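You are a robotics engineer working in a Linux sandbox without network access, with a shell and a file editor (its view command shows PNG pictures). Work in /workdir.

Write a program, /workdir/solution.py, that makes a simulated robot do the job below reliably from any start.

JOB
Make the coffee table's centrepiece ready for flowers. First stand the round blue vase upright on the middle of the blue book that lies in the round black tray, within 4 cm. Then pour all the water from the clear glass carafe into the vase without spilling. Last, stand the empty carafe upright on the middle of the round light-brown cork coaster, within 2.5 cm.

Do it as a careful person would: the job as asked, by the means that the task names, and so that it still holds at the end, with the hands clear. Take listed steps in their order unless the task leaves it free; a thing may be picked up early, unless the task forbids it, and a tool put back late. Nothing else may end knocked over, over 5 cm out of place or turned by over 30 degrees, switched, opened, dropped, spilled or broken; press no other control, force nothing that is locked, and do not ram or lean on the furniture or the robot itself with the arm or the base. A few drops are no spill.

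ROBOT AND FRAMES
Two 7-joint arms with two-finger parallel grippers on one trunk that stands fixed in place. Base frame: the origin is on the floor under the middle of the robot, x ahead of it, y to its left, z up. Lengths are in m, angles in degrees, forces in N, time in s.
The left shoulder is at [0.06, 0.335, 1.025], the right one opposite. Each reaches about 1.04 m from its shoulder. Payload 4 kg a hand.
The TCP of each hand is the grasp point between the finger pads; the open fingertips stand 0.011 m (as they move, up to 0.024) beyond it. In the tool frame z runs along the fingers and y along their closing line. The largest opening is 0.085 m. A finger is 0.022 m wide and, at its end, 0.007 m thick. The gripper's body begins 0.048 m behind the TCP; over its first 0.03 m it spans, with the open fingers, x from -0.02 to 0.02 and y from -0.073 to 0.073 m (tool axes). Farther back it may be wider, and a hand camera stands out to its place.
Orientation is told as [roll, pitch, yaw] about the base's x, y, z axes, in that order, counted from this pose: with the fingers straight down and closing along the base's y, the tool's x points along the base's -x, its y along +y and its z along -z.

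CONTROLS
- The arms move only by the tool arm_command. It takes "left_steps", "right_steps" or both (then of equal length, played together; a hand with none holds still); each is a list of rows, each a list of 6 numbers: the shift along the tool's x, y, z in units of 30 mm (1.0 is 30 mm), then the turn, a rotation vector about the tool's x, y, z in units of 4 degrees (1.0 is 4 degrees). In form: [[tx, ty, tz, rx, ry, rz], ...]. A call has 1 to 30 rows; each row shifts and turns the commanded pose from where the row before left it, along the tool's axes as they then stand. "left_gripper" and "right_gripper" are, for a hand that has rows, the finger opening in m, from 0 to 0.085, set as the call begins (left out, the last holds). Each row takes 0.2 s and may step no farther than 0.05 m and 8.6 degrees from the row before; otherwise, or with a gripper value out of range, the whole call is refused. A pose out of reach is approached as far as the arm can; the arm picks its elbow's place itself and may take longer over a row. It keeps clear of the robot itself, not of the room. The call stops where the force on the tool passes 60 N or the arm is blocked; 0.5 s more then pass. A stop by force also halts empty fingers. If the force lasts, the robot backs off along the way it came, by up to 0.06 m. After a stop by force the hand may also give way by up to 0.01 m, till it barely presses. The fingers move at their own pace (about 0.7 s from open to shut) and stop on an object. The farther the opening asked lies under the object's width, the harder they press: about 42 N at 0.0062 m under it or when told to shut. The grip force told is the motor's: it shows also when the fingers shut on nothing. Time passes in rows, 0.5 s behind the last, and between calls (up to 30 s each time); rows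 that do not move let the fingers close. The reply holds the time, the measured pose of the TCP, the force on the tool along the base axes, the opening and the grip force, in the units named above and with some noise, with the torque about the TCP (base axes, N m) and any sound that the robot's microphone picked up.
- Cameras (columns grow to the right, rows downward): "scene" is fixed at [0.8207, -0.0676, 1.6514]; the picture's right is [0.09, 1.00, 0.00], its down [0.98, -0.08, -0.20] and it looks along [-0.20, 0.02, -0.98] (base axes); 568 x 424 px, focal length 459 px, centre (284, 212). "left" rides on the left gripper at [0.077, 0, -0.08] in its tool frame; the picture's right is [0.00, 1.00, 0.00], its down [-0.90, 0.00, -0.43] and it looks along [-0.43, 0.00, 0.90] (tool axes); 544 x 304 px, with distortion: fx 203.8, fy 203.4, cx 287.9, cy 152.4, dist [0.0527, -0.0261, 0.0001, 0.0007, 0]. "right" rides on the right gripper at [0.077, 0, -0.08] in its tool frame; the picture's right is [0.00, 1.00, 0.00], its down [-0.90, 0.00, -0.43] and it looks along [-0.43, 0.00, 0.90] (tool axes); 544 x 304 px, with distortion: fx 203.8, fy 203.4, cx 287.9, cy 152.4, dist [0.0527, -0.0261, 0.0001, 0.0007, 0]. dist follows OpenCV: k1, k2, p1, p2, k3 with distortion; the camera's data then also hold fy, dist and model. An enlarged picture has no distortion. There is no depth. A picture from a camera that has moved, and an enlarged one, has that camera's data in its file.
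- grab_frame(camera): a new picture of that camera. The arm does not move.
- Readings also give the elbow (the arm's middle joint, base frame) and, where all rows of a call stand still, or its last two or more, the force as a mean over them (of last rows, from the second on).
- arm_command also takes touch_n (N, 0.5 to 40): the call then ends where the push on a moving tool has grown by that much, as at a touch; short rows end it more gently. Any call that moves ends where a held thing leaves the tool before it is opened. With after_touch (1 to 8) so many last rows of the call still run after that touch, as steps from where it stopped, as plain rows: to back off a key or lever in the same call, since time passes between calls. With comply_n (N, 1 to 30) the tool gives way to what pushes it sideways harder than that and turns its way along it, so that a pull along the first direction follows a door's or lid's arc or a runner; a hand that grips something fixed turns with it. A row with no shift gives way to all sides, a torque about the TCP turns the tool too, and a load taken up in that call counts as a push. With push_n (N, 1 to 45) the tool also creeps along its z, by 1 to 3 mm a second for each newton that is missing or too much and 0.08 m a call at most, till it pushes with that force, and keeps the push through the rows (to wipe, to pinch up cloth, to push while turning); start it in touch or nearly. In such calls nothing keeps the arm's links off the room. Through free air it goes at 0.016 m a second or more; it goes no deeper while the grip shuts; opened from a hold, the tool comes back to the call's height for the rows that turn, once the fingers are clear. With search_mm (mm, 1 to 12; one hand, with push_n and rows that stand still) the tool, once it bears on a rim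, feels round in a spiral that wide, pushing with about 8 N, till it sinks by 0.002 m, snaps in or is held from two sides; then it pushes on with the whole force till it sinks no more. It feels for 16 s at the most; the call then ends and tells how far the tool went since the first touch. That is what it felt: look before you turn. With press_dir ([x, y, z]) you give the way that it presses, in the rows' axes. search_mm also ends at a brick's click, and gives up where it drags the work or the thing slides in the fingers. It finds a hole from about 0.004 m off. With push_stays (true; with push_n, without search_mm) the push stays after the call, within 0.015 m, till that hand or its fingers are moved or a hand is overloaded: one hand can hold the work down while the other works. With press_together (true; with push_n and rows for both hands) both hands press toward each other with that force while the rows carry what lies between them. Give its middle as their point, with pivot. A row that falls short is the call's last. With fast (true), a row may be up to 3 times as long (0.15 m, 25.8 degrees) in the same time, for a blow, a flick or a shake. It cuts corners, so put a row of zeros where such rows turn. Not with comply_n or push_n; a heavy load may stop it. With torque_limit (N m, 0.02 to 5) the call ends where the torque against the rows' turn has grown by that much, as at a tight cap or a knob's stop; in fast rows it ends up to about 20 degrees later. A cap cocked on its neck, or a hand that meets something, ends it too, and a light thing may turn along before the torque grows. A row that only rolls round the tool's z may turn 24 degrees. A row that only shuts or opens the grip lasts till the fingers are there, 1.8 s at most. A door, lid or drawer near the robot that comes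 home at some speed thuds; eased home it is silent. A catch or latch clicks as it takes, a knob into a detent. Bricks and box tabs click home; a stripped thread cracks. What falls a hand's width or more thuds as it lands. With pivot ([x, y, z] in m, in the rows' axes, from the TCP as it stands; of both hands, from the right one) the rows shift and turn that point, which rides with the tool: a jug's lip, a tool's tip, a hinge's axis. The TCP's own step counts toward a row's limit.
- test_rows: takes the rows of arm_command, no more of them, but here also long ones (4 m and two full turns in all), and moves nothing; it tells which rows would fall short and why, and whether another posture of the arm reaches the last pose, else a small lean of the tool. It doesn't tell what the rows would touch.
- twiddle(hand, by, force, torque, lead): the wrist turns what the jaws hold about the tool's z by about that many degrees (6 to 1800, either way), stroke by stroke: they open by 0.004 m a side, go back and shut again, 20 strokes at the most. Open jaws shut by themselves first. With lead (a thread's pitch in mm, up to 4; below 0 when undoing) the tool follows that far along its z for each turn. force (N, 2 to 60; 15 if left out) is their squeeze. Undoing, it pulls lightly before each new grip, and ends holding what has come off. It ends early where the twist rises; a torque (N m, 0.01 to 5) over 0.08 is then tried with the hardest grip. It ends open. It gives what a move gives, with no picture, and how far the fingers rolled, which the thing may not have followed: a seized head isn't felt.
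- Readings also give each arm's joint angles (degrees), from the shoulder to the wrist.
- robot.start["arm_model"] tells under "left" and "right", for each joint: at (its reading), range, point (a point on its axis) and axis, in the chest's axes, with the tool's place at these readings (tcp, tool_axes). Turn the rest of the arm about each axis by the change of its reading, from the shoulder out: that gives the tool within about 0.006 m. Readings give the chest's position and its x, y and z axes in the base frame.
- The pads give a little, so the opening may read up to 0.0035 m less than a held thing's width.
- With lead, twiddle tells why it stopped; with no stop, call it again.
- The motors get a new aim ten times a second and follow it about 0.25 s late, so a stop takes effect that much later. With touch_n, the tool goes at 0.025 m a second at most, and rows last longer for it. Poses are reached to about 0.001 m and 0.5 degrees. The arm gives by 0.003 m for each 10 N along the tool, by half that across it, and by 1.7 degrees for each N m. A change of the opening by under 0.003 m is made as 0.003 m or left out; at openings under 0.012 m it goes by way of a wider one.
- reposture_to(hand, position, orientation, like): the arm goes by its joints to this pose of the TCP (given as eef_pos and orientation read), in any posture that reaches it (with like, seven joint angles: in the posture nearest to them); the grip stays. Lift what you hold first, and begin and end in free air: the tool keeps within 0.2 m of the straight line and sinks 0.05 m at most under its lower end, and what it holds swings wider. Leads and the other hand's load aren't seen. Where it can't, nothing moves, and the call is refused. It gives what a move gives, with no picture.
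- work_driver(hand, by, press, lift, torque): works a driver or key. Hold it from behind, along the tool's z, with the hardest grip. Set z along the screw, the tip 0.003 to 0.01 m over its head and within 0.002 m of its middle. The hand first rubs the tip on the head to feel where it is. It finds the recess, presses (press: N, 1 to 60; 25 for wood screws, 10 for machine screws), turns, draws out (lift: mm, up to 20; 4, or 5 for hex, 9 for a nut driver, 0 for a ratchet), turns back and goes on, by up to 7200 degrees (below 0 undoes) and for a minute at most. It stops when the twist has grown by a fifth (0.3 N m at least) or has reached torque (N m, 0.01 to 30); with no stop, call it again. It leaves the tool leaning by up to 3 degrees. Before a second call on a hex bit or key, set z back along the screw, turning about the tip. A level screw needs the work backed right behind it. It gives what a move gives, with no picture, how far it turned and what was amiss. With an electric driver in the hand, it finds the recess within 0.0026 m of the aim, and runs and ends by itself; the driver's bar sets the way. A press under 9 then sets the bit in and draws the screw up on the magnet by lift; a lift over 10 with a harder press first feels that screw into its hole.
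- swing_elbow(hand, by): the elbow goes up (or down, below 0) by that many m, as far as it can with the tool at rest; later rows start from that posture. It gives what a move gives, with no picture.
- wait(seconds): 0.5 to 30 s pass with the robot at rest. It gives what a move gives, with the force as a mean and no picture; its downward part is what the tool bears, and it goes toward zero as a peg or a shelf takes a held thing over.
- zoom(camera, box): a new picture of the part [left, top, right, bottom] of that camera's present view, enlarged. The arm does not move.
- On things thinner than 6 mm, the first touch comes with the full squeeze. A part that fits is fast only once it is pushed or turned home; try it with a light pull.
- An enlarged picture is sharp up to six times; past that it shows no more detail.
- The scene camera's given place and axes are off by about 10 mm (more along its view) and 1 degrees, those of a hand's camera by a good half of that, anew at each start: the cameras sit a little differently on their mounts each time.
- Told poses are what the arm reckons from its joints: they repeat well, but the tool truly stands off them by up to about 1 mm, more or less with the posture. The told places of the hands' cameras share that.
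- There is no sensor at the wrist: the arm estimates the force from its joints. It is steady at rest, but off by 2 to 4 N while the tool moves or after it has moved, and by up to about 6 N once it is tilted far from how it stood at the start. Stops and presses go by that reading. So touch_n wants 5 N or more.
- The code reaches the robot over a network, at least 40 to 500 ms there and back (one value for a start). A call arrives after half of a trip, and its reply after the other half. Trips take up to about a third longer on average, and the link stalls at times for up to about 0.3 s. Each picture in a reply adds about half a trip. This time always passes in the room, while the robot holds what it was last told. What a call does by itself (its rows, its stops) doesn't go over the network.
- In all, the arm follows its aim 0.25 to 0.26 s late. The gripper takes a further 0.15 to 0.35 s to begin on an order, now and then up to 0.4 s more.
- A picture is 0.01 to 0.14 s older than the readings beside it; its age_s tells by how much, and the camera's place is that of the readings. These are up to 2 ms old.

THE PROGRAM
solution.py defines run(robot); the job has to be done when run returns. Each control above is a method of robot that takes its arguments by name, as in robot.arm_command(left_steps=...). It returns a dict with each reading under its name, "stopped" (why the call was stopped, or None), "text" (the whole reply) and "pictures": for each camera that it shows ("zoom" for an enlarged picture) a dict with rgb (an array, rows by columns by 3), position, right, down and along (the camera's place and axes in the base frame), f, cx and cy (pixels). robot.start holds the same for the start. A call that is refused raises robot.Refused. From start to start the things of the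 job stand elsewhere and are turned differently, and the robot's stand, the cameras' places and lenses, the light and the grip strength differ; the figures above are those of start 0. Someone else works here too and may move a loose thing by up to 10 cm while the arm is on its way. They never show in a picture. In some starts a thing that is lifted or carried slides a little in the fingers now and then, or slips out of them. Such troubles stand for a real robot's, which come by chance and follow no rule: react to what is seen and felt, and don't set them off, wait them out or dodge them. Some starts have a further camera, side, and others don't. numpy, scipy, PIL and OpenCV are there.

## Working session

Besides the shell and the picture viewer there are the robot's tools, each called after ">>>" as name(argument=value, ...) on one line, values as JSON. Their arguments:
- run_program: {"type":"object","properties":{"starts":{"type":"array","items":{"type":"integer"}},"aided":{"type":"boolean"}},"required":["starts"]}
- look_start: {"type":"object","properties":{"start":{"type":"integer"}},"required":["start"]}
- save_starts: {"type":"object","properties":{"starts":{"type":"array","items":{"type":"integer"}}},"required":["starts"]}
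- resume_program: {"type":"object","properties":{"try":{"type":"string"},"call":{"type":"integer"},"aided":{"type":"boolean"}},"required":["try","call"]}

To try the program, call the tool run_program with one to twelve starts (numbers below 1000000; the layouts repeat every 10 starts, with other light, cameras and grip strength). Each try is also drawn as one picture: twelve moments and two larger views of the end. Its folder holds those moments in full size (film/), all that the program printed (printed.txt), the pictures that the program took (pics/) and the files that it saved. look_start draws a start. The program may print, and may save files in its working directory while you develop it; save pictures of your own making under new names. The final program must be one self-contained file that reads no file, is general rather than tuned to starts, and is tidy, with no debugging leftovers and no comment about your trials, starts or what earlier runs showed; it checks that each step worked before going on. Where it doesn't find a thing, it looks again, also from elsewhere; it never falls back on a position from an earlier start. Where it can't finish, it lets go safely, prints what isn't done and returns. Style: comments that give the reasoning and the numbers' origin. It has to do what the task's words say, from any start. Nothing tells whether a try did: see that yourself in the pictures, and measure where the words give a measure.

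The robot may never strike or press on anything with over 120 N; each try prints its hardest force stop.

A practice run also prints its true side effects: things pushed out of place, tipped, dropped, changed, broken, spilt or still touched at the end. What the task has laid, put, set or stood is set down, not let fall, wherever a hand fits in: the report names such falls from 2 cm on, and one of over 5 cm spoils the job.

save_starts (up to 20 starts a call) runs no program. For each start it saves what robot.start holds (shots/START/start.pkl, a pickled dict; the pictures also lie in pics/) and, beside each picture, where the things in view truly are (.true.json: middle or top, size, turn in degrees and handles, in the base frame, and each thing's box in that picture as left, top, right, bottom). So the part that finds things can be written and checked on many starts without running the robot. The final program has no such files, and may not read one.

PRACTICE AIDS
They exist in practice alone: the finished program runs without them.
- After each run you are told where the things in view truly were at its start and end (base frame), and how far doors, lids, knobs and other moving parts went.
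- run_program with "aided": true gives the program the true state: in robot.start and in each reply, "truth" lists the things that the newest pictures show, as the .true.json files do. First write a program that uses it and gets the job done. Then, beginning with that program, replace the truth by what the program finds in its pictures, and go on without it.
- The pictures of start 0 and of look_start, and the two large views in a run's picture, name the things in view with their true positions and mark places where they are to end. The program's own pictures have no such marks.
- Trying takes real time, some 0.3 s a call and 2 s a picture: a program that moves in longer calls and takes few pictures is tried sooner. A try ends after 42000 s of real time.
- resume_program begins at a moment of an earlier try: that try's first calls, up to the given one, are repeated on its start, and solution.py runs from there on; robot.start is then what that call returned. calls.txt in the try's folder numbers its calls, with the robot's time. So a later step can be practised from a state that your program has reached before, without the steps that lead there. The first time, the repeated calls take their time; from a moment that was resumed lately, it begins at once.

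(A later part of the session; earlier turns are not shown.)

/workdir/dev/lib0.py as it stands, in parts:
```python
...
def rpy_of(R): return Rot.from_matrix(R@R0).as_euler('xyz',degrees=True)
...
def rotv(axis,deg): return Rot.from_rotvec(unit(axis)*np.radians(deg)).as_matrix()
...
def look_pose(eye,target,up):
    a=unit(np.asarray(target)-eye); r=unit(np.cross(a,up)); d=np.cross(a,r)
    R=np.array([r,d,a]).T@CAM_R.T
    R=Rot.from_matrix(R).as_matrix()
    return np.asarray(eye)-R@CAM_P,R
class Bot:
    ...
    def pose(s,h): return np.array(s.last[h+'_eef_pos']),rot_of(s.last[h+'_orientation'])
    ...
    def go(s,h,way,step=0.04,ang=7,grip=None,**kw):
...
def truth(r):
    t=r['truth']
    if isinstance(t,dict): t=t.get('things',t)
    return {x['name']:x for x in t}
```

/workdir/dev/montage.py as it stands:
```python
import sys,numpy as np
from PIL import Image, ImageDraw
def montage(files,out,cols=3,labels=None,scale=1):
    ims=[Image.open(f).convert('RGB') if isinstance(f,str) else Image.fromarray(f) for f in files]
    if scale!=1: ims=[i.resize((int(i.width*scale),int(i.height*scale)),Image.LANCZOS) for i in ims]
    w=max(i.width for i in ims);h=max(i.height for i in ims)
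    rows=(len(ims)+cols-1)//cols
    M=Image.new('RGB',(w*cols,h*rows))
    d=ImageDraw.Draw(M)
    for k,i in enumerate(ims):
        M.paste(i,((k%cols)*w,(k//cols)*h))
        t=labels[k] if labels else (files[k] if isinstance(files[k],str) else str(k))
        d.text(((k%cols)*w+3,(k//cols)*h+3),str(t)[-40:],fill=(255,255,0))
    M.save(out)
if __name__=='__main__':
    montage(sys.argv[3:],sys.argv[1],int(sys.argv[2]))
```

View /workdir/dev/m1.png

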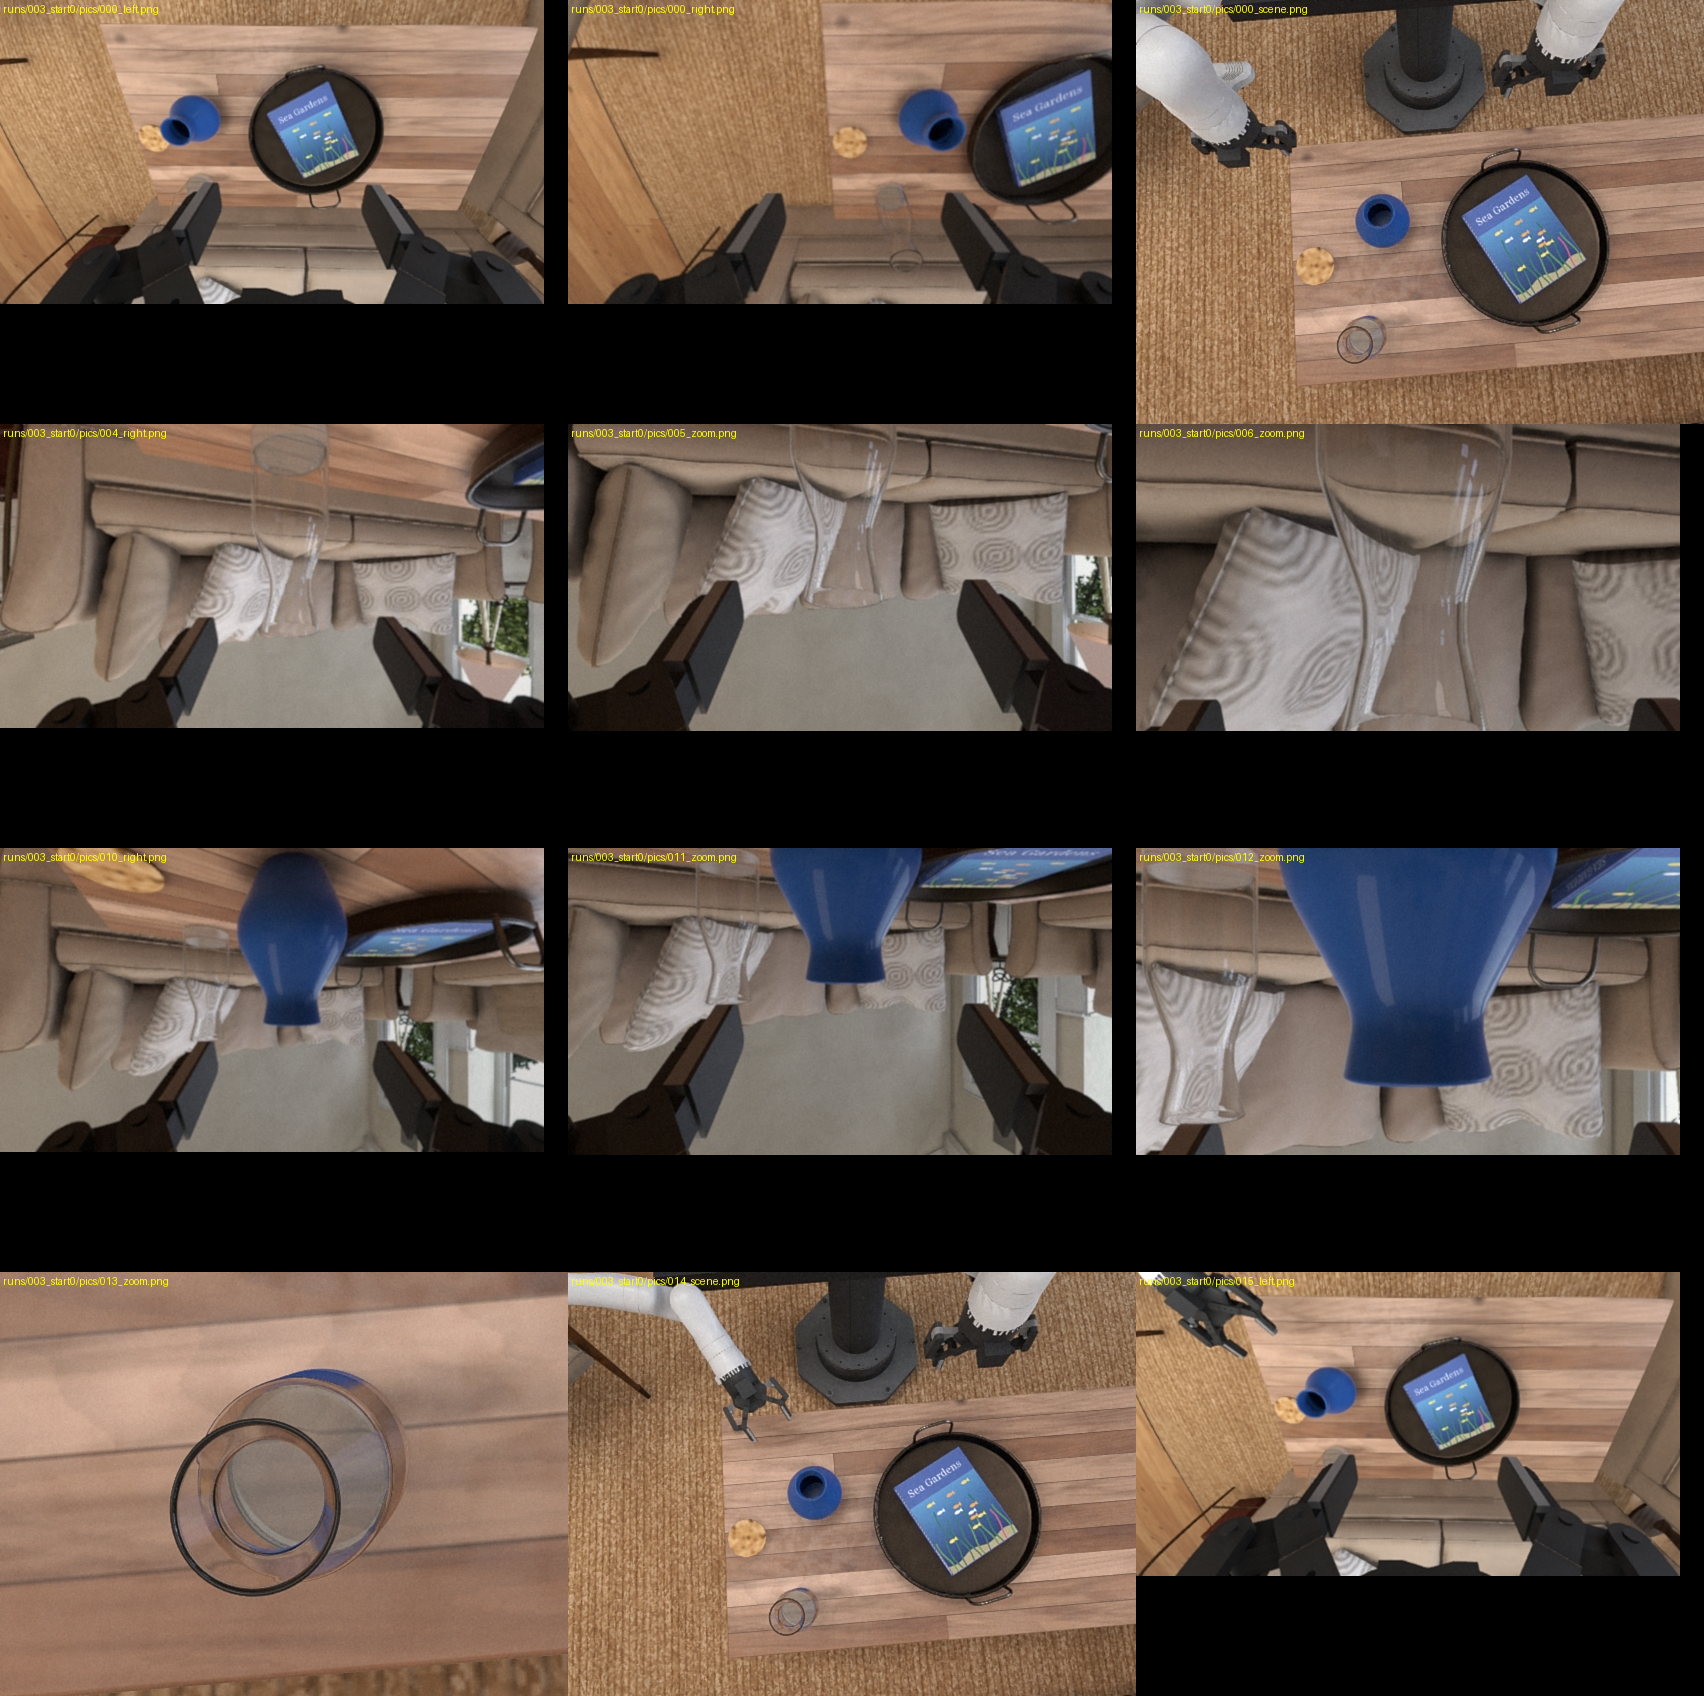

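View /workdir/runs/003_start0/film.png

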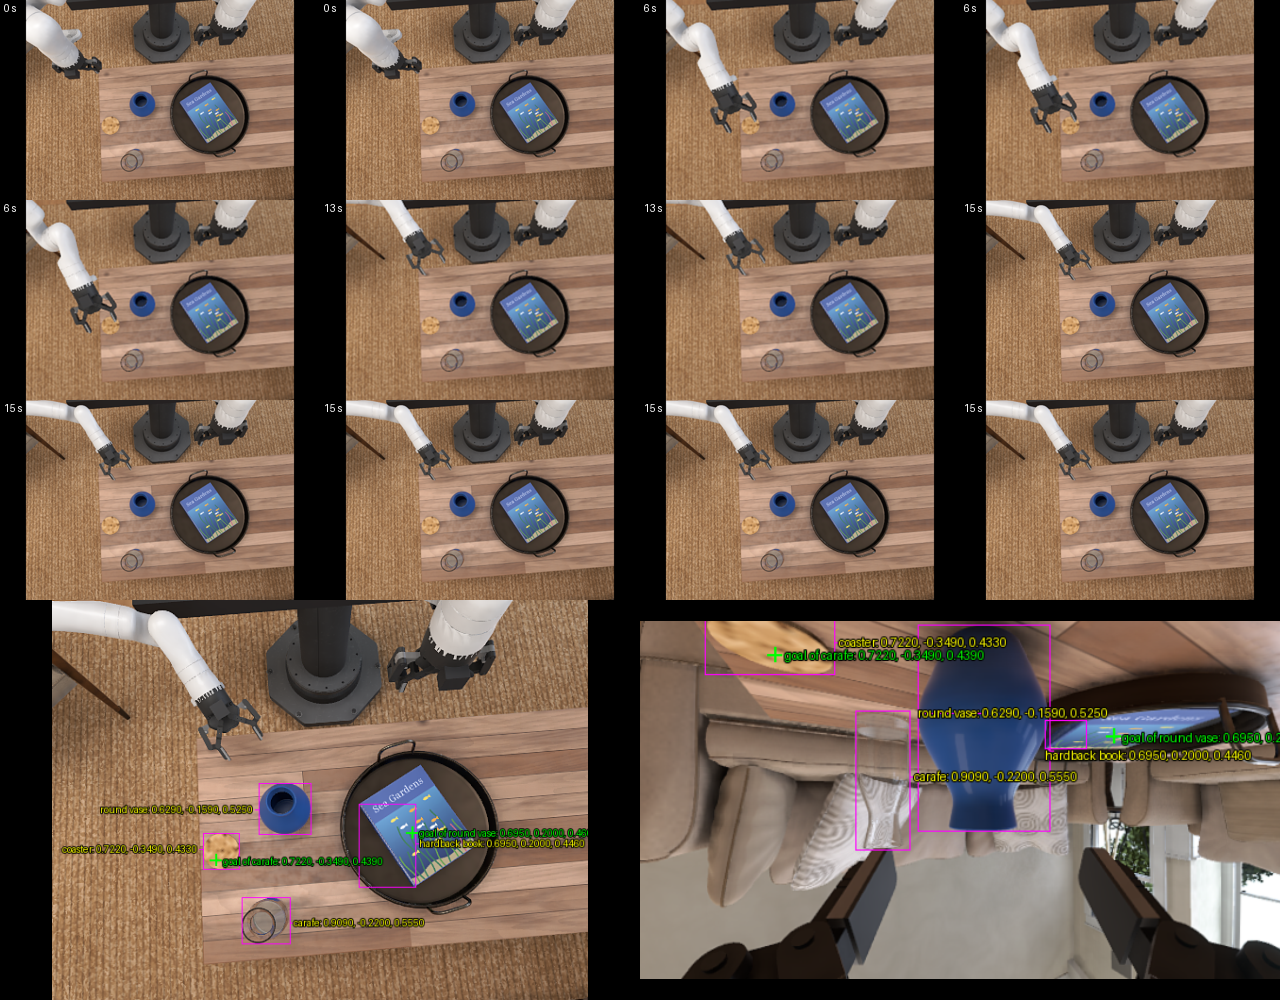

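```bash
cd /workdir; cat > dev/cam.py <<'E'
import numpy as np, cv2, json
from PIL import Image
def load(path):
    d=json.load(open(path[:-4]+'.json')); d={k:(np.array(v) if isinstance(v,list) else v) for k,v in d.items()}
    d['rgb']=np.array(Image.open(path).convert('RGB')); return d
def project(c,P):
    d=np.asarray(P,float)-c['position']; z=d@c['along']; x=d@c['right']/z; y=d@c['down']/z
    if c.get('dist') is not None:
        k1,k2,p1,p2,k3=c['dist']; r=x*x+y*y; g=1+r*(k1+r*(k2+r*k3))
        x,y=x*g+2*p1*x*y+p2*(r+2*x*x),y*g+p1*(r+2*y*y)+2*p2*x*y
    return np.stack([c['f']*x+c['cx'],c.get('fy',c['f'])*y+c['cy']],-1)
E
cat > dev/t2.py <<'E'
import sys; sys.path.insert(0,'dev')
from cam import *; from montage import montage
out=[]
for f,o in (('004_right',[0.909,-0.22]),('006_zoom',[0.909,-0.22]),('010_right',[0.629,-0.159]),('012_zoom',[0.629,-0.159])):
    c=load(f'runs/003_start0/pics/{f}.png')
    s=np.arange(-0.08,0.08,0.000333); z=np.arange(0.70,0.42,-0.000333)
    r=c['right']*[1,1,0]
    P=np.r_[o,0]+s[None,:,None]*r+z[:,None,None]*np.array([0,0,1])
    uv=project(c,P).astype(np.float32)-0.5
    im=cv2.remap(c['rgb'],uv[...,0],uv[...,1],cv2.INTER_CUBIC)
    if o[0]<0.7:
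        m=(im[...,2].astype(int)-im[...,0])>12
        for zz in np.arange(0.625,0.43,-0.005 if 'zoom' in f else -0.01):
            i=np.argmin(abs(z-zz)); 
            if not m[i,240]: continue
            a=240
            while a>0 and m[i,a]: a-=1
            b=240
            while b<479 and m[i,b]: b+=1
            print(f,round(zz-0.43,3),round((s[b]-s[a])/2*1000,1),round((s[b]+s[a])/2*1000,1))
    im=np.clip(im*1.5,0,255).astype(np.uint8)
    for zz in np.arange(0.43,0.7,0.01):
        i=np.argmin(abs(z-zz)); cv2.putText(im,f'{(zz-0.43)*1000:.0f}',(0,i+4),0,0.4,(255,255,0))
        for ss in np.arange(-0.07,0.08,0.01):
            j=np.argmin(abs(s-ss)); im[i-1:i+1,j-1:j+1]=(255,0,0) if abs(ss)>1e-5 else (0,255,0)
    out.append(im)
montage(out,'dev/m1.png',4)
E
python3 dev/t2.py
```

```text
010_right 0.195 26.8 1.4
010_right 0.185 36.8 3.7
010_right 0.175 35.0 3.6
010_right 0.165 33.8 3.4
010_right 0.155 35.6 3.2
010_right 0.145 41.5 3.4
010_right 0.135 45.6 3.2
010_right 0.125 51.4 3.1
010_right 0.115 57.4 3.7
010_right 0.105 63.4 3.7
010_right 0.095 72.1 7.4
010_right 0.085 71.4 5.1
010_right 0.075 72.1 4.7
010_right 0.065 71.4 4.7
010_right 0.055 69.1 4.7
010_right 0.045 64.4 3.7
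010_right 0.035 58.8 4.1
010_right 0.025 52.3 4.6
010_right 0.015 47.3 4.6
010_right 0.005 44.1 3.4
012_zoom 0.195 30.3 3.2
012_zoom 0.19 38.3 3.9
012_zoom 0.185 37.3 3.9
012_zoom 0.18 36.3 3.9
012_zoom 0.175 35.3 3.9
012_zoom 0.17 34.5 3.7
012_zoom 0.165 34.1 3.7
012_zoom 0.16 34.3 3.6
012_zoom 0.155 35.8 3.7
012_zoom 0.15 38.0 3.6
012_zoom 0.145 41.0 3.6
012_zoom 0.14 43.1 3.4
012_zoom 0.135 46.0 3.6
012_zoom 0.13 48.6 3.6
012_zoom 0.125 51.4 3.4
012_zoom 0.12 54.1 3.4
012_zoom 0.115 57.3 3.6
012_zoom 0.11 59.9 3.6
012_zoom 0.105 62.9 3.6
012_zoom 0.1 65.6 3.6
012_zoom 0.095 67.8 3.7
012_zoom 0.09 69.8 4.4
012_zoom 0.085 70.9 4.2
012_zoom 0.08 71.8 4.1
012_zoom 0.075 71.9 4.2
```

View /workdir/dev/m1.png

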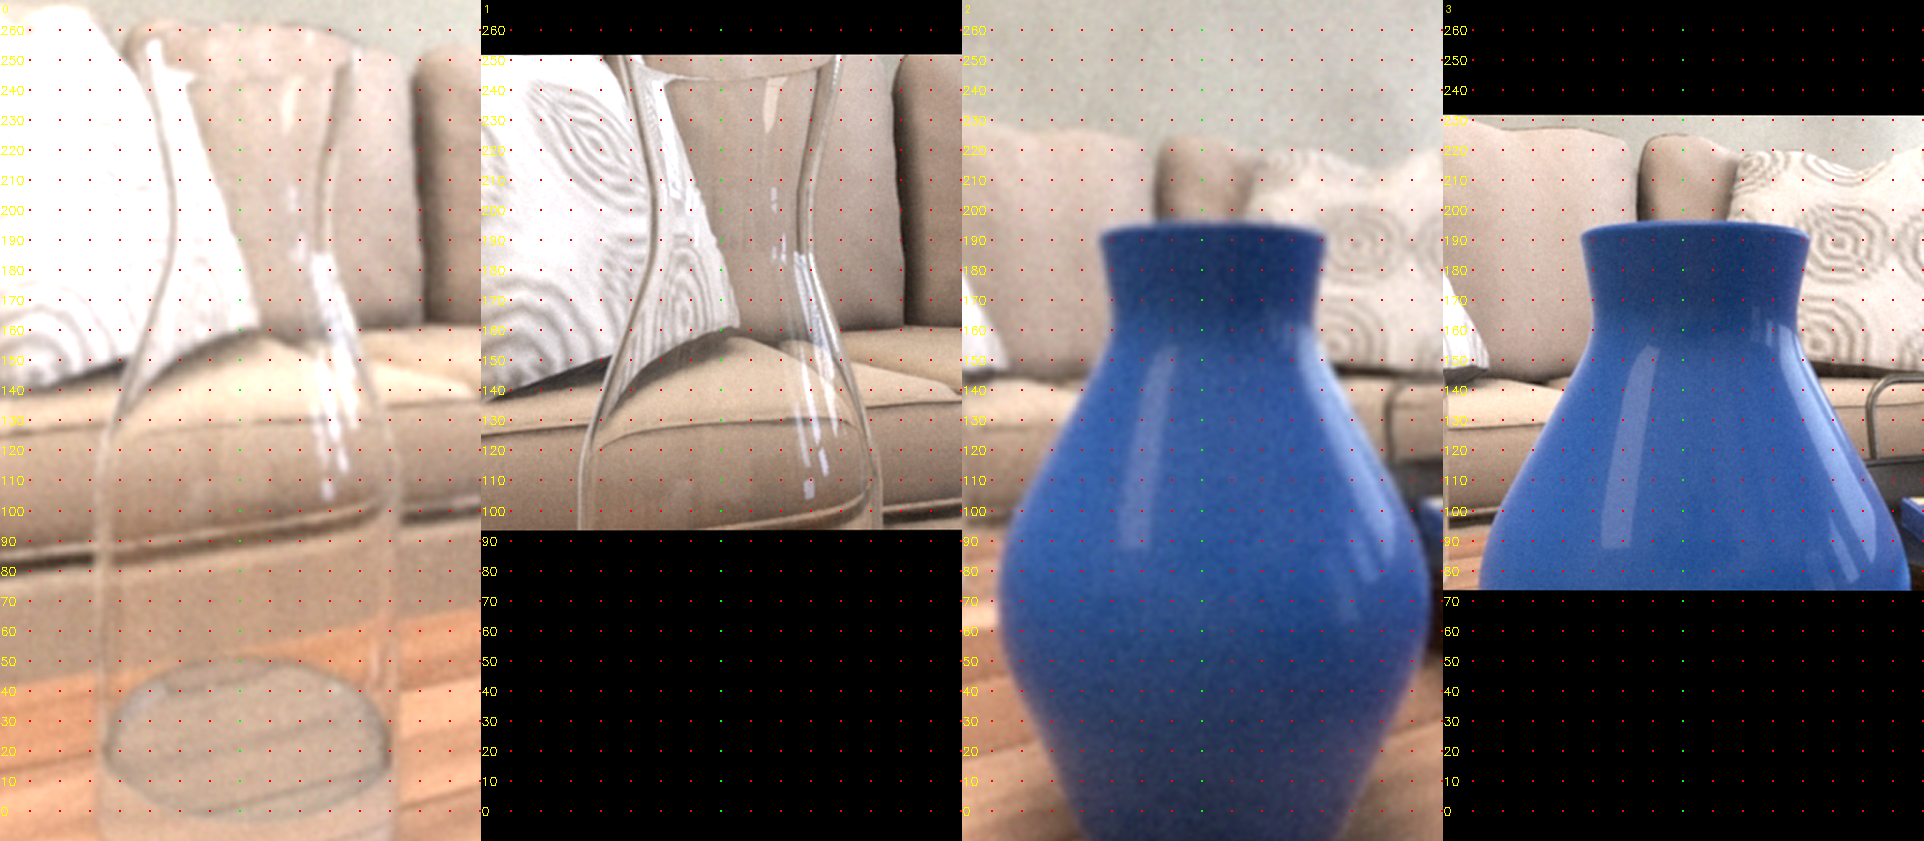

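```bash
cd /workdir; cat >> dev/lib0.py <<'E'
def side_R(head,dip,up=True):
    h,a=np.radians([head,dip])
    z=np.array([np.cos(a)*np.cos(h),np.cos(a)*np.sin(h),-np.sin(a)])
    x=np.array([np.sin(a)*np.cos(h),np.sin(a)*np.sin(h),np.cos(a)])*(1 if up else -1)
    return np.array([x,np.cross(z,x),z]).T
def hv(az): return np.array([np.cos(np.radians(az)),np.sin(np.radians(az)),0])
def project(c,P):
    d=np.asarray(P,float)-c['position']; z=d@c['along']; x=d@c['right']/z; y=d@c['down']/z
    if c.get('dist') is not None:
        k1,k2,p1,p2,k3=c['dist']; r=x*x+y*y; g=1+r*(k1+r*(k2+r*k3))
        x,y=x*g+2*p1*x*y+p2*(r+2*x*x),y*g+p1*(r+2*y*y)+2*p2*x*y
    return np.stack([c['f']*x+c['cx'],c.get('fy',c['f'])*y+c['cy']],-1)
def zoom_at(robot,cam,c,P,half):
    u,v=project(c,P); s=half*c['f']/((P-c['position'])@c['along'])
    H,W=c['rgb'].shape[:2]
    return robot.zoom(camera=cam,box=[int(max(0,u-s)),int(max(0,v-s)),int(min(W,u+s)),int(min(H,v+s))])
Z=np.array([0,0,1.])
E
cat > dev/e2.py <<'E'
def run(robot):
    b=Bot(robot); T=truth(robot.start); h='right'; sc=robot.start['pictures']['scene']; lc=robot.start['pictures']['left']
    c=np.array(T['carafe']['centre']); g=np.r_[c[:2],0.43+0.195]
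    head=0; R=side_R(head,30)
    pre=g-0.10*hv(head)
    b.last=robot.reposture_to(hand=h,position=list(pre+0.2*Z),orientation=list(rpy_of(R)),like=[0,60,0,90,0,-40,0])
    robot.grab_frame(camera='right')
    zoom_at(robot,'scene',sc,pre+0.2*Z-0.08*R[:,2],0.12)
    b.go(h,[(pre+0.03*Z,R)]); robot.grab_frame(camera='right')
    b.go(h,[(g-0.05*hv(head),R),(g,R)],step=0.02); robot.grab_frame(camera='right')
    def rep(tag):
        b.last=r=robot.wait(seconds=1); t=truth(r)['carafe']; p,Q=b.pose(h)
        print(tag,t,'in hand',np.round(R@Q.T@(t['centre']-p),4),r[h+'_contact_force'],r[h+'_torque'],r[h+'_width'],r[h+'_finger_force'])
    rep('open')
    b.last=robot.arm_command(right_steps=[[0]*6],right_gripper=0.0); rep('shut'); robot.grab_frame(camera='right')
    b.go(h,[(g+0.03*Z,R)],step=0.01); rep('lift')
    top=g+0.25*Z-0.15*hv(head)
    b.go(h,[(g+0.25*Z,R),(top,R)],step=0.02); rep('up'); robot.grab_frame(camera='right')
    for phi in (90,-90,60,30,0):
        Q=rotv(np.cross(Z,hv(head+phi)),65)@R
        b.go(h,[(top,Q)],ang=4); rep(f'phi {phi}')
        if phi==90:
            robot.grab_frame(camera='right'); zoom_at(robot,'scene',sc,top,0.2)
        b.go(h,[(top,R)],ang=4); rep('back')
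E
cat dev/lib0.py dev/e2.py > solution.py
```

```text
(no output)
```

>>> run_program(starts=[8], aided=true)

```text
start 8: the program ran to its end; ended at 96 s after 38 calls; force stops 0; side effects: carafe is still touched; picture: runs/004_start8/film.png
truly, at the start (base frame, m): round vase middle [0.468, -0.184, 0.525], turned -84.0 degrees; hardback book middle [0.675, 0.2, 0.446], turned 28.0 degrees; carafe middle [0.866, -0.337, 0.555], turned -79.0 degrees; coaster middle [0.71, -0.321, 0.433], turned 101.0 degrees
truly, at the end (base frame, m): round vase middle [0.468, -0.184, 0.525], turned -84.0 degrees; hardback book middle [0.675, 0.2, 0.446], turned 28.0 degrees; carafe middle [0.717, -0.337, 0.802], turned -78.0 degrees; coaster middle [0.71, -0.321, 0.433], turned 101.0 degrees
 117.8, -4.7, -42.0, 13.2]
back {'name': 'carafe', 'centre': [0.718, -0.337, 0.802], 'size': [0.098, 0.098, 0.25], 'yaw': -79.0, 'tilt': 1, 'foot_top_z': [0.676, 0.928]} in hand [ 0.0026  0.0003 -0.0724] [1.7, 1.2, -8.8] [0.21, 0.17, -0.64] 0.0573 29.5
t 59.3 go err [ 0.0003  0.0008 -0.0006] 0.8 F [1.7, 0.3, -9.1] T [0.53, -0.22, -0.21] w 0.0573 28.8 [57.0, 74.6, 78.4, 91.0, -45.0, 30.6, 41.6]
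phi 60 {'name': 'carafe', 'centre': [0.685, -0.394, 0.843], 'size': [0.098, 0.098, 0.25], 'yaw': -56.0, 'tilt': 64, 'foot_top_z': [0.727, 0.96]} in hand [ 0.0019  0.0004 -0.0724] [2.5, -0.1, -8.7] [0.62, -0.08, -0.19] 0.0573 29.1
t 65.5 go err [-0.0002 -0.0001 -0.0009] 0.56 F [3.6, -1.0, -7.7] T [0.09, 0.4, -0.28] w 0.0573 29.7 [-15.5, 46.2, -20.4, 117.6, -9.8, -42.7, 20.8]
back {'name': 'carafe', 'centre': [0.718, -0.337, 0.802], 'size': [0.098, 0.098, 0.25], 'yaw': -79.0, 'tilt': 1, 'foot_top_z': [0.676, 0.928]} in hand [ 0.0022  0.0003 -0.0725] [3.5, -0.5, -8.5] [0.08, 0.34, -0.27] 0.0573 29.3
t 72.2 go err [-0.0002 -0.0006 -0.0001] 0.46 F [0.5, -1.1, -7.5] T [0.54, -0.52, 0.21] w 0.0573 29.3 [31.6, 61.9, 52.9, 58.0, -19.6, 68.3, 20.5]
phi 30 {'name': 'carafe', 'centre': [0.66, -0.371, 0.843], 'size': [0.098, 0.098, 0.25], 'yaw': -68.0, 'tilt': 63, 'foot_top_z': [0.731, 0.955]} in hand [ 0.0016 -0.0002 -0.0725] [0.9, -0.8, -7.6] [0.45, -0.51, 0.16] 0.0573 29.4
t 80.0 go err [-0.0002  0.0024  0.0004] 0.71 F [2.0, -0.5, -8.6] T [0.02, 0.16, -0.17] w 0.0573 29.4 [-18.7, 47.2, -26.1, 117.4, 166.2, 43.2, -153.7]
back {'name': 'carafe', 'centre': [0.717, -0.334, 0.803], 'size': [0.098, 0.098, 0.25], 'yaw': -79.0, 'tilt': 1, 'foot_top_z': [0.676, 0.929]} in hand [ 0.0015  0.001  -0.0726] [3.1, -0.8, -8.9] [0.04, 0.11, -0.28] 0.0573 29.0
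t 86.8 go err [ 0.0007 -0.0002  0.0018] 0.32 F [-0.3, -0.4, -5.5] T [-0.2, -0.8, 0.05] w 0.0573 29.4 [9.8, 63.9, 40.5, 36.7, 145.2, -91.5, -167.0]
phi 0 {'name': 'carafe', 'centre': [0.651, -0.337, 0.844], 'size': [0.098, 0.098, 0.25], 'yaw': -85.0, 'tilt': 63, 'foot_top_z': [0.736, 0.951]} in hand [ 0.001   0.0004 -0.073 ] [-0.5, -0.5, -6.4] [-0.2, -0.71, 0.14] 0.0573 29.1
t 94.5 go err [-0.0002 -0.0012 -0.0002] 0.58 F [2.7, 0.6, -8.1] T [-0.13, 0.3, -0.3] w 0.0573 28.9 [36.4, 58.9, 58.8, 119.5, 30.4, -55.2, -60.1]
back {'name': 'carafe', 'centre': [0.717, -0.337, 0.802], 'size': [0.098, 0.098, 0.25], 'yaw': -78.0, 'tilt': 1, 'foot_top_z': [0.676, 0.928]} in hand [ 0.0018  0.0012 -0.0728] [2.7, 0.6, -8.1] [-0.13, 0.3, -0.29] 0.0573 29.5
```

```bash
cd /workdir; d=$(ls -d runs/*|tail -1); cat $d/printed.txt | sed "s/'size': \[[^]]*\], //;s/'name': 'carafe', //"; python3 dev/montage.py dev/m1.png 3 $(ls $d/pics/*.png | grep -v /000_)
```

```text
t 11.2 go err [0.0015 0.0008 0.0007] 0.36 F [3.5, 0.8, -1.6] T [-0.09, 0.35, -0.23] w 0.0851 0.1 [-10.7, 78.2, -13.7, 97.6, 0.2, -54.9, 15.7]
t 13.6 go err [-0.0007 -0.0004  0.    ] 0.46 F [1.5, -0.1, -0.6] T [0.02, 0.13, -0.39] w 0.0851 0.1 [-8.3, 84.9, -13.1, 73.6, -0.2, -37.6, 14.7]
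open {'centre': [0.866, -0.337, 0.555], 'yaw': -79.0, 'tilt': 0, 'foot_top_z': [0.43, 0.68]} in hand [ 0.0011 -0.0001 -0.0699] [1.4, 0.0, -0.9] [0.01, 0.1, -0.4] 0.0851 0.0
shut {'centre': [0.866, -0.337, 0.555], 'yaw': -79.0, 'tilt': 0, 'foot_top_z': [0.43, 0.68]} in hand [ 0.001   0.0003 -0.0703] [1.0, -0.9, 0.5] [0.0, 0.04, -0.41] 0.0589 34.3
t 21.7 go err [0.0003 0.0005 0.0003] 0.29 F [3.0, -1.5, -9.6] T [0.03, 0.15, -0.28] w 0.0573 29.2 [-8.4, 81.1, -13.4, 76.5, -2.3, -36.6, 16.7]
lift {'centre': [0.868, -0.336, 0.583], 'yaw': -79.0, 'tilt': 2, 'foot_top_z': [0.456, 0.709]} in hand [ 0.0017  0.0008 -0.0723] [3.0, -1.5, -9.8] [0.04, 0.14, -0.27] 0.0573 29.2
t 28.6 go err [-0.0011  0.0006 -0.0024] 0.36 F [1.0, -0.1, -8.0] T [0.03, 0.14, -0.24] w 0.0573 29.3 [-12.5, 45.8, -16.2, 118.2, -7.4, -43.6, 15.8]
up {'centre': [0.717, -0.336, 0.8], 'yaw': -79.0, 'tilt': 2, 'foot_top_z': [0.673, 0.927]} in hand [ 0.0017  0.0005 -0.0728] [1.1, 0.1, -7.9] [0.0, 0.14, -0.26] 0.0573 29.1
t 35.0 go err [-0.0004  0.001  -0.0013] 0.33 F [3.6, -0.9, -9.2] T [0.87, 0.15, -0.04] w 0.0573 29.7 [28.9, 58.2, 14.3, 112.9, -49.5, -62.1, 67.2]
phi 90 {'centre': [0.718, -0.402, 0.844], 'yaw': -65.0, 'tilt': 65, 'foot_top_z': [0.739, 0.949]} in hand [ 0.0019 -0.0002 -0.0723] [3.8, -0.4, -8.5] [0.78, 0.1, -0.17] 0.0573 30.0
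t 41.7 go err [-0.0003 -0.0007 -0.0003] 0.81 F [1.3, 0.4, -9.0] T [-0.08, 0.19, -0.4] w 0.0573 29.3 [-11.2, 45.3, -14.4, 118.1, -6.7, -43.5, 14.8]
back {'centre': [0.718, -0.336, 0.802], 'yaw': -79.0, 'tilt': 2, 'foot_top_z': [0.676, 0.929]} in hand [ 0.0017  0.0009 -0.0728] [1.9, -0.2, -9.1] [-0.04, 0.1, -0.39] 0.0573 29.5
t 47.5 go err [ 0.0005 -0.0008 -0.0003] 0.85 F [2.7, 0.1, -7.6] T [-0.77, 0.36, -0.38] w 0.0573 29.1 [-57.1, 79.2, -58.0, 109.9, 41.4, -29.4, -27.4]
phi -90 {'centre': [0.718, -0.271, 0.844], 'yaw': -65.0, 'tilt': 65, 'foot_top_z': [0.738, 0.95]} in hand [ 0.0019  0.0005 -0.0732] [3.7, 0.1, -7.0] [-0.77, 0.44, -0.31] 0.0573 28.8
t 53.3 go err [-0.0006 -0.0001 -0.0005] 1.21 F [1.0, 0.7, -8.2] T [0.19, 0.31, -0.57] w 0.0573 29.6 [-13.0, 45.3, -15.7, 117.8, -4.7, -42.0, 13.2]
back {'centre': [0.718, -0.337, 0.802], 'yaw': -79.0, 'tilt': 1, 'foot_top_z': [0.676, 0.928]} in hand [ 0.0026  0.0003 -0.0724] [1.7, 1.2, -8.8] [0.21, 0.17, -0.64] 0.0573 29.5
t 59.3 go err [ 0.0003  0.0008 -0.0006] 0.8 F [1.7, 0.3, -9.1] T [0.53, -0.22, -0.21] w 0.0573 28.8 [57.0, 74.6, 78.4, 91.0, -45.0, 30.6, 41.6]
phi 60 {'centre': [0.685, -0.394, 0.843], 'yaw': -56.0, 'tilt': 64, 'foot_top_z': [0.727, 0.96]} in hand [ 0.0019  0.0004 -0.0724] [2.5, -0.1, -8.7] [0.62, -0.08, -0.19] 0.0573 29.1
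t 65.5 go err [-0.0002 -0.0001 -0.0009] 0.56 F [3.6, -1.0, -7.7] T [0.09, 0.4, -0.28] w 0.0573 29.7 [-15.5, 46.2, -20.4, 117.6, -9.8, -42.7, 20.8]
back {'centre': [0.718, -0.337, 0.802], 'yaw': -79.0, 'tilt': 1, 'foot_top_z': [0.676, 0.928]} in hand [ 0.0022  0.0003 -0.0725] [3.5, -0.5, -8.5] [0.08, 0.34, -0.27] 0.0573 29.3
t 72.2 go err [-0.0002 -0.0006 -0.0001] 0.46 F [0.5, -1.1, -7.5] T [0.54, -0.52, 0.21] w 0.0573 29.3 [31.6, 61.9, 52.9, 58.0, -19.6, 68.3, 20.5]
phi 30 {'centre': [0.66, -0.371, 0.843], 'yaw': -68.0, 'tilt': 63, 'foot_top_z': [0.731, 0.955]} in hand [ 0.0016 -0.0002 -0.0725] [0.9, -0.8, -7.6] [0.45, -0.51, 0.16] 0.0573 29.4
t 80.0 go err [-0.0002  0.0024  0.0004] 0.71 F [2.0, -0.5, -8.6] T [0.02, 0.16, -0.17] w 0.0573 29.4 [-18.7, 47.2, -26.1, 117.4, 166.2, 43.2, -153.7]
back {'centre': [0.717, -0.334, 0.803], 'yaw': -79.0, 'tilt': 1, 'foot_top_z': [0.676, 0.929]} in hand [ 0.0015  0.001  -0.0726] [3.1, -0.8, -8.9] [0.04, 0.11, -0.28] 0.0573 29.0
t 86.8 go err [ 0.0007 -0.0002  0.0018] 0.32 F [-0.3, -0.4, -5.5] T [-0.2, -0.8, 0.05] w 0.0573 29.4 [9.8, 63.9, 40.5, 36.7, 145.2, -91.5, -167.0]
phi 0 {'centre': [0.651, -0.337, 0.844], 'yaw': -85.0, 'tilt': 63, 'foot_top_z': [0.736, 0.951]} in hand [ 0.001   0.0004 -0.073 ] [-0.5, -0.5, -6.4] [-0.2, -0.71, 0.14] 0.0573 29.1
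t 94.5 go err [-0.0002 -0.0012 -0.0002] 0.58 F [2.7, 0.6, -8.1] T [-0.13, 0.3, -0.3] w 0.0573 28.9 [36.4, 58.9, 58.8, 119.5, 30.4, -55.2, -60.1]
back {'centre': [0.717, -0.337, 0.802], 'yaw': -78.0, 'tilt': 1, 'foot_top_z': [0.676, 0.928]} in hand [ 0.0018  0.0012 -0.0728] [2.7, 0.6, -8.1] [-0.13, 0.3, -0.29] 0.0573 29.5
```

View /workdir/dev/m1.png

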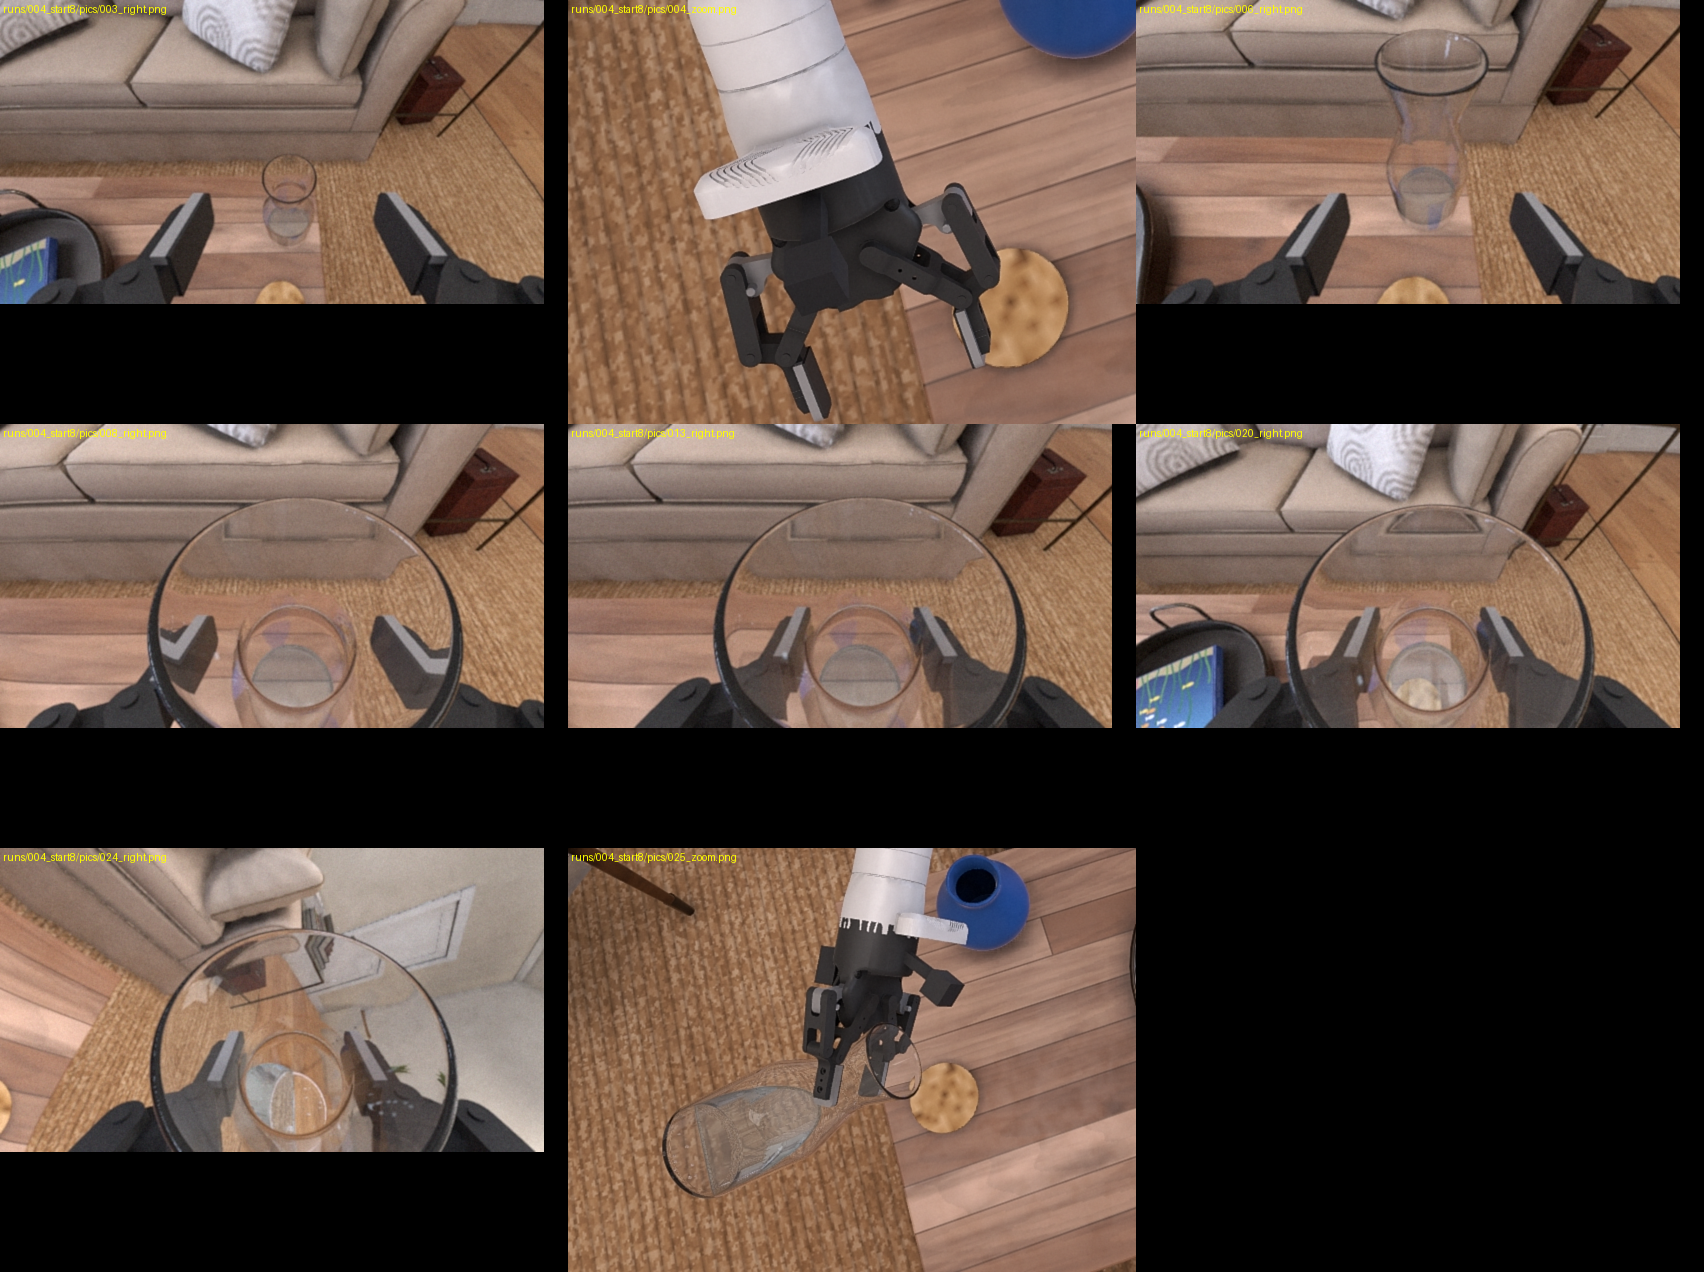

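```bash
cd /workdir; cat > dev/e3.py <<'E'
def run(robot):
    b=Bot(robot); T=truth(robot.start); h='right'; sc=robot.start['pictures']['scene']
    c=np.array(T['carafe']['centre']); v=np.array(T['round vase']['centre']); k=np.array(T['hardback book']['centre']); co=np.array(T['coaster']['centre'])
    mouth=np.r_[k[:2],0.457+0.19]
    p,R=look_pose(mouth+[-0.05,0.42,0.25],mouth,[-1,-0.0,0])
    b.go('left',[(p,R)]); lc=robot.grab_frame(camera='left')['pictures']['left']
    def rep(tag,name='carafe',s=0.5):
        b.last=r=robot.wait(seconds=s); t=truth(r).get(name); p,Q=b.pose(h)
        if t: print(tag,{k:v for k,v in t.items() if k not in('name','size')},'in hand',np.round(R@Q.T@(t['centre']-p),4),r[h+'_contact_force'],r[h+'_torque'],r[h+'_width'],r[h+'_finger_force'],r.get('sound'))
        print([l for l in r['text'].split('\n') if not l.startswith(('left','right','chest','time'))])
    g=np.r_[v[:2],0.43+0.168]; head=30; R=side_R(head,45)
    pre=g-0.10*R[:,2]
    b.last=robot.reposture_to(hand=h,position=list(pre+0.12*Z),orientation=list(rpy_of(R)),like=[0,60,0,90,0,-40,0])
    b.go(h,[(pre,R)]); robot.grab_frame(camera='right')
    b.go(h,[(g,R)],step=0.015); rep('open','round vase')
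    b.last=robot.arm_command(right_steps=[[0]*6],right_gripper=0.0); rep('shut','round vase'); robot.grab_frame(camera='right')
    b.go(h,[(g+0.14*Z,R)],step=0.015); rep('lift','round vase')
    g2=np.r_[k[:2],0.457+0.168]; R=side_R(40,45)
    b.go(h,[(g2+0.11*Z,R),(g2+0.02*Z,R)],step=0.03); rep('over','round vase')
    b.go(h,[(g2-0.01*Z,R)],step=0.002,touch_n=6); rep('down','round vase')
    b.last=robot.arm_command(right_steps=[[0]*6],right_gripper=0.085); rep('open','round vase')
    b.go(h,[(g2-0.1*R[:,2],R),(g2-0.1*R[:,2]+0.08*Z,R)],step=0.02)
    g=np.r_[c[:2],0.43+0.197]
    head=0; R=side_R(head,30)
    pre=g-0.10*hv(head)
    b.go(h,[(pre+0.15*Z,R),(pre+0.03*Z,R)])
    b.go(h,[(g-0.05*hv(head),R),(g,R)],step=0.02)
    b.last=robot.arm_command(right_steps=[[0]*6],right_gripper=0.0); rep('shut')
    b.go(h,[(g+0.14*Z,R)],step=0.015); rep('lift'); robot.grab_frame(camera='right')
    psi=100; phi=70; R=side_R(psi-phi,30); u=hv(psi)
    def pp(th,back,up):
        Q=rotv(np.cross(Z,u),th); lip=mouth-back*u+up*Z
        return lip-Q@(0.037*u+0.052*Z),Q@R
    b.go(h,[pp(0,0.09,0.17),pp(30,0.06,0.13),pp(50,0.03,0.08),pp(65,0.012,0.03)],step=0.02,ang=3); rep('65')
    def pics():
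        zoom_at(robot,'scene',sc,mouth-0.05*u,0.13); zoom_at(robot,'left',lc,mouth-0.03*u,0.11); robot.grab_frame(camera='right')
    pics()
    for th in range(70,126,5):
        b.go(h,[pp(th,0.012,0.025)],ang=0.7)
        if th in(80,90,100,110,125): pics()
        rep(str(th),s=1)
    b.go(h,[pp(t,0.012,0.025) for t in (110,95,80)]+[pp(65,0.012,0.03),pp(50,0.03,0.08),pp(30,0.06,0.13),pp(0,0.09,0.17)],step=0.02,ang=3); rep('0'); pics()
    R=side_R(0,30); g=np.r_[co[:2],0.436+0.197]
    b.go(h,[(g+0.13*Z,R),(g+0.02*Z,R)],step=0.03); rep('over')
    b.go(h,[(g-0.01*Z,R)],step=0.002,touch_n=6); rep('down')
    b.last=robot.arm_command(right_steps=[[0]*6],right_gripper=0.085); rep('open')
    b.go(h,[(g-0.08*hv(0),R),(g-0.12*hv(0)+0.15*Z,R)],step=0.02)
E
cat dev/lib0.py dev/e3.py > solution.py
```

```text
(no output)
```

>>> run_program(starts=[8], aided=true)

```text
start 8: the program crashed; ended at 4 s after 3 calls; force stops 0; side effects: none; picture: runs/005_start8/film.png
truly, at the start (base frame, m): round vase middle [0.468, -0.184, 0.525], turned -84.0 degrees; hardback book middle [0.675, 0.2, 0.446], turned 28.0 degrees; carafe middle [0.866, -0.337, 0.555], turned -79.0 degrees; coaster middle [0.71, -0.321, 0.433], turned 101.0 degrees
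truly, at the end (base frame, m): round vase middle [0.468, -0.184, 0.525], turned -84.0 degrees; hardback book middle [0.675, 0.2, 0.446], turned 28.0 degrees; carafe middle [0.866, -0.337, 0.555], turned -79.0 degrees; coaster middle [0.71, -0.321, 0.433], turned 101.0 degrees
t 3.5 go err [-0.0443 -0.1221  0.0474] 18.71 F [-0.2, 0.4, 2.0] T [0.24, 0.0, -0.04] w 0.0851 0.0 [-34.8, 89.3, -116.0, 32.7, 68.0, 117.3, 175.3]
Traceback (most recent call last):
  File "solution.py", line 73, in run
    b.last=robot.reposture_to(hand=h,position=list(pre+0.12*Z),orientation=list(rpy_of(R)),like=[0,60,0,90,0,-40,0])
           ~~~~~~~~~~~~~~~~~~^^^^^^^^^^^^^^^^^^^^^^^^^^^^^^^^^^^^^^^^^^^^^^^^^^^^^^^^^^^^^^^^^^^^^^^^^^^^^^^^^^^^^^^
Refused: it found no way there; nothing moved
```

```bash
cd /workdir; d=$(ls -d runs/*|tail -1); cat $d/printed.txt | grep -v '^\[\]' | sed "s/'foot_top_z'//;s/'centre': //" | head -62; python3 dev/montage.py dev/m1.png 3 $(ls $d/pics/*.png | grep -v /000_ | tail -21|head -12); python3 dev/montage.py dev/m2.png 3 $(ls $d/pics/*.png | grep -v /000_ | tail -9) $(ls $d/pics/*.png | grep -v /000_ | head -3)
```

```text
t 3.5 go err [-0.0443 -0.1221  0.0474] 18.71 F [-0.2, 0.4, 2.0] T [0.24, 0.0, -0.04] w 0.0851 0.0 [-34.8, 89.3, -116.0, 32.7, 68.0, 117.3, 175.3]
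Traceback (most recent call last):
  File "solution.py", line 73, in run
    b.last=robot.reposture_to(hand=h,position=list(pre+0.12*Z),orientation=list(rpy_of(R)),like=[0,60,0,90,0,-40,0])
           ~~~~~~~~~~~~~~~~~~^^^^^^^^^^^^^^^^^^^^^^^^^^^^^^^^^^^^^^^^^^^^^^^^^^^^^^^^^^^^^^^^^^^^^^^^^^^^^^^^^^^^^^^
Refused: it found no way there; nothing moved
```

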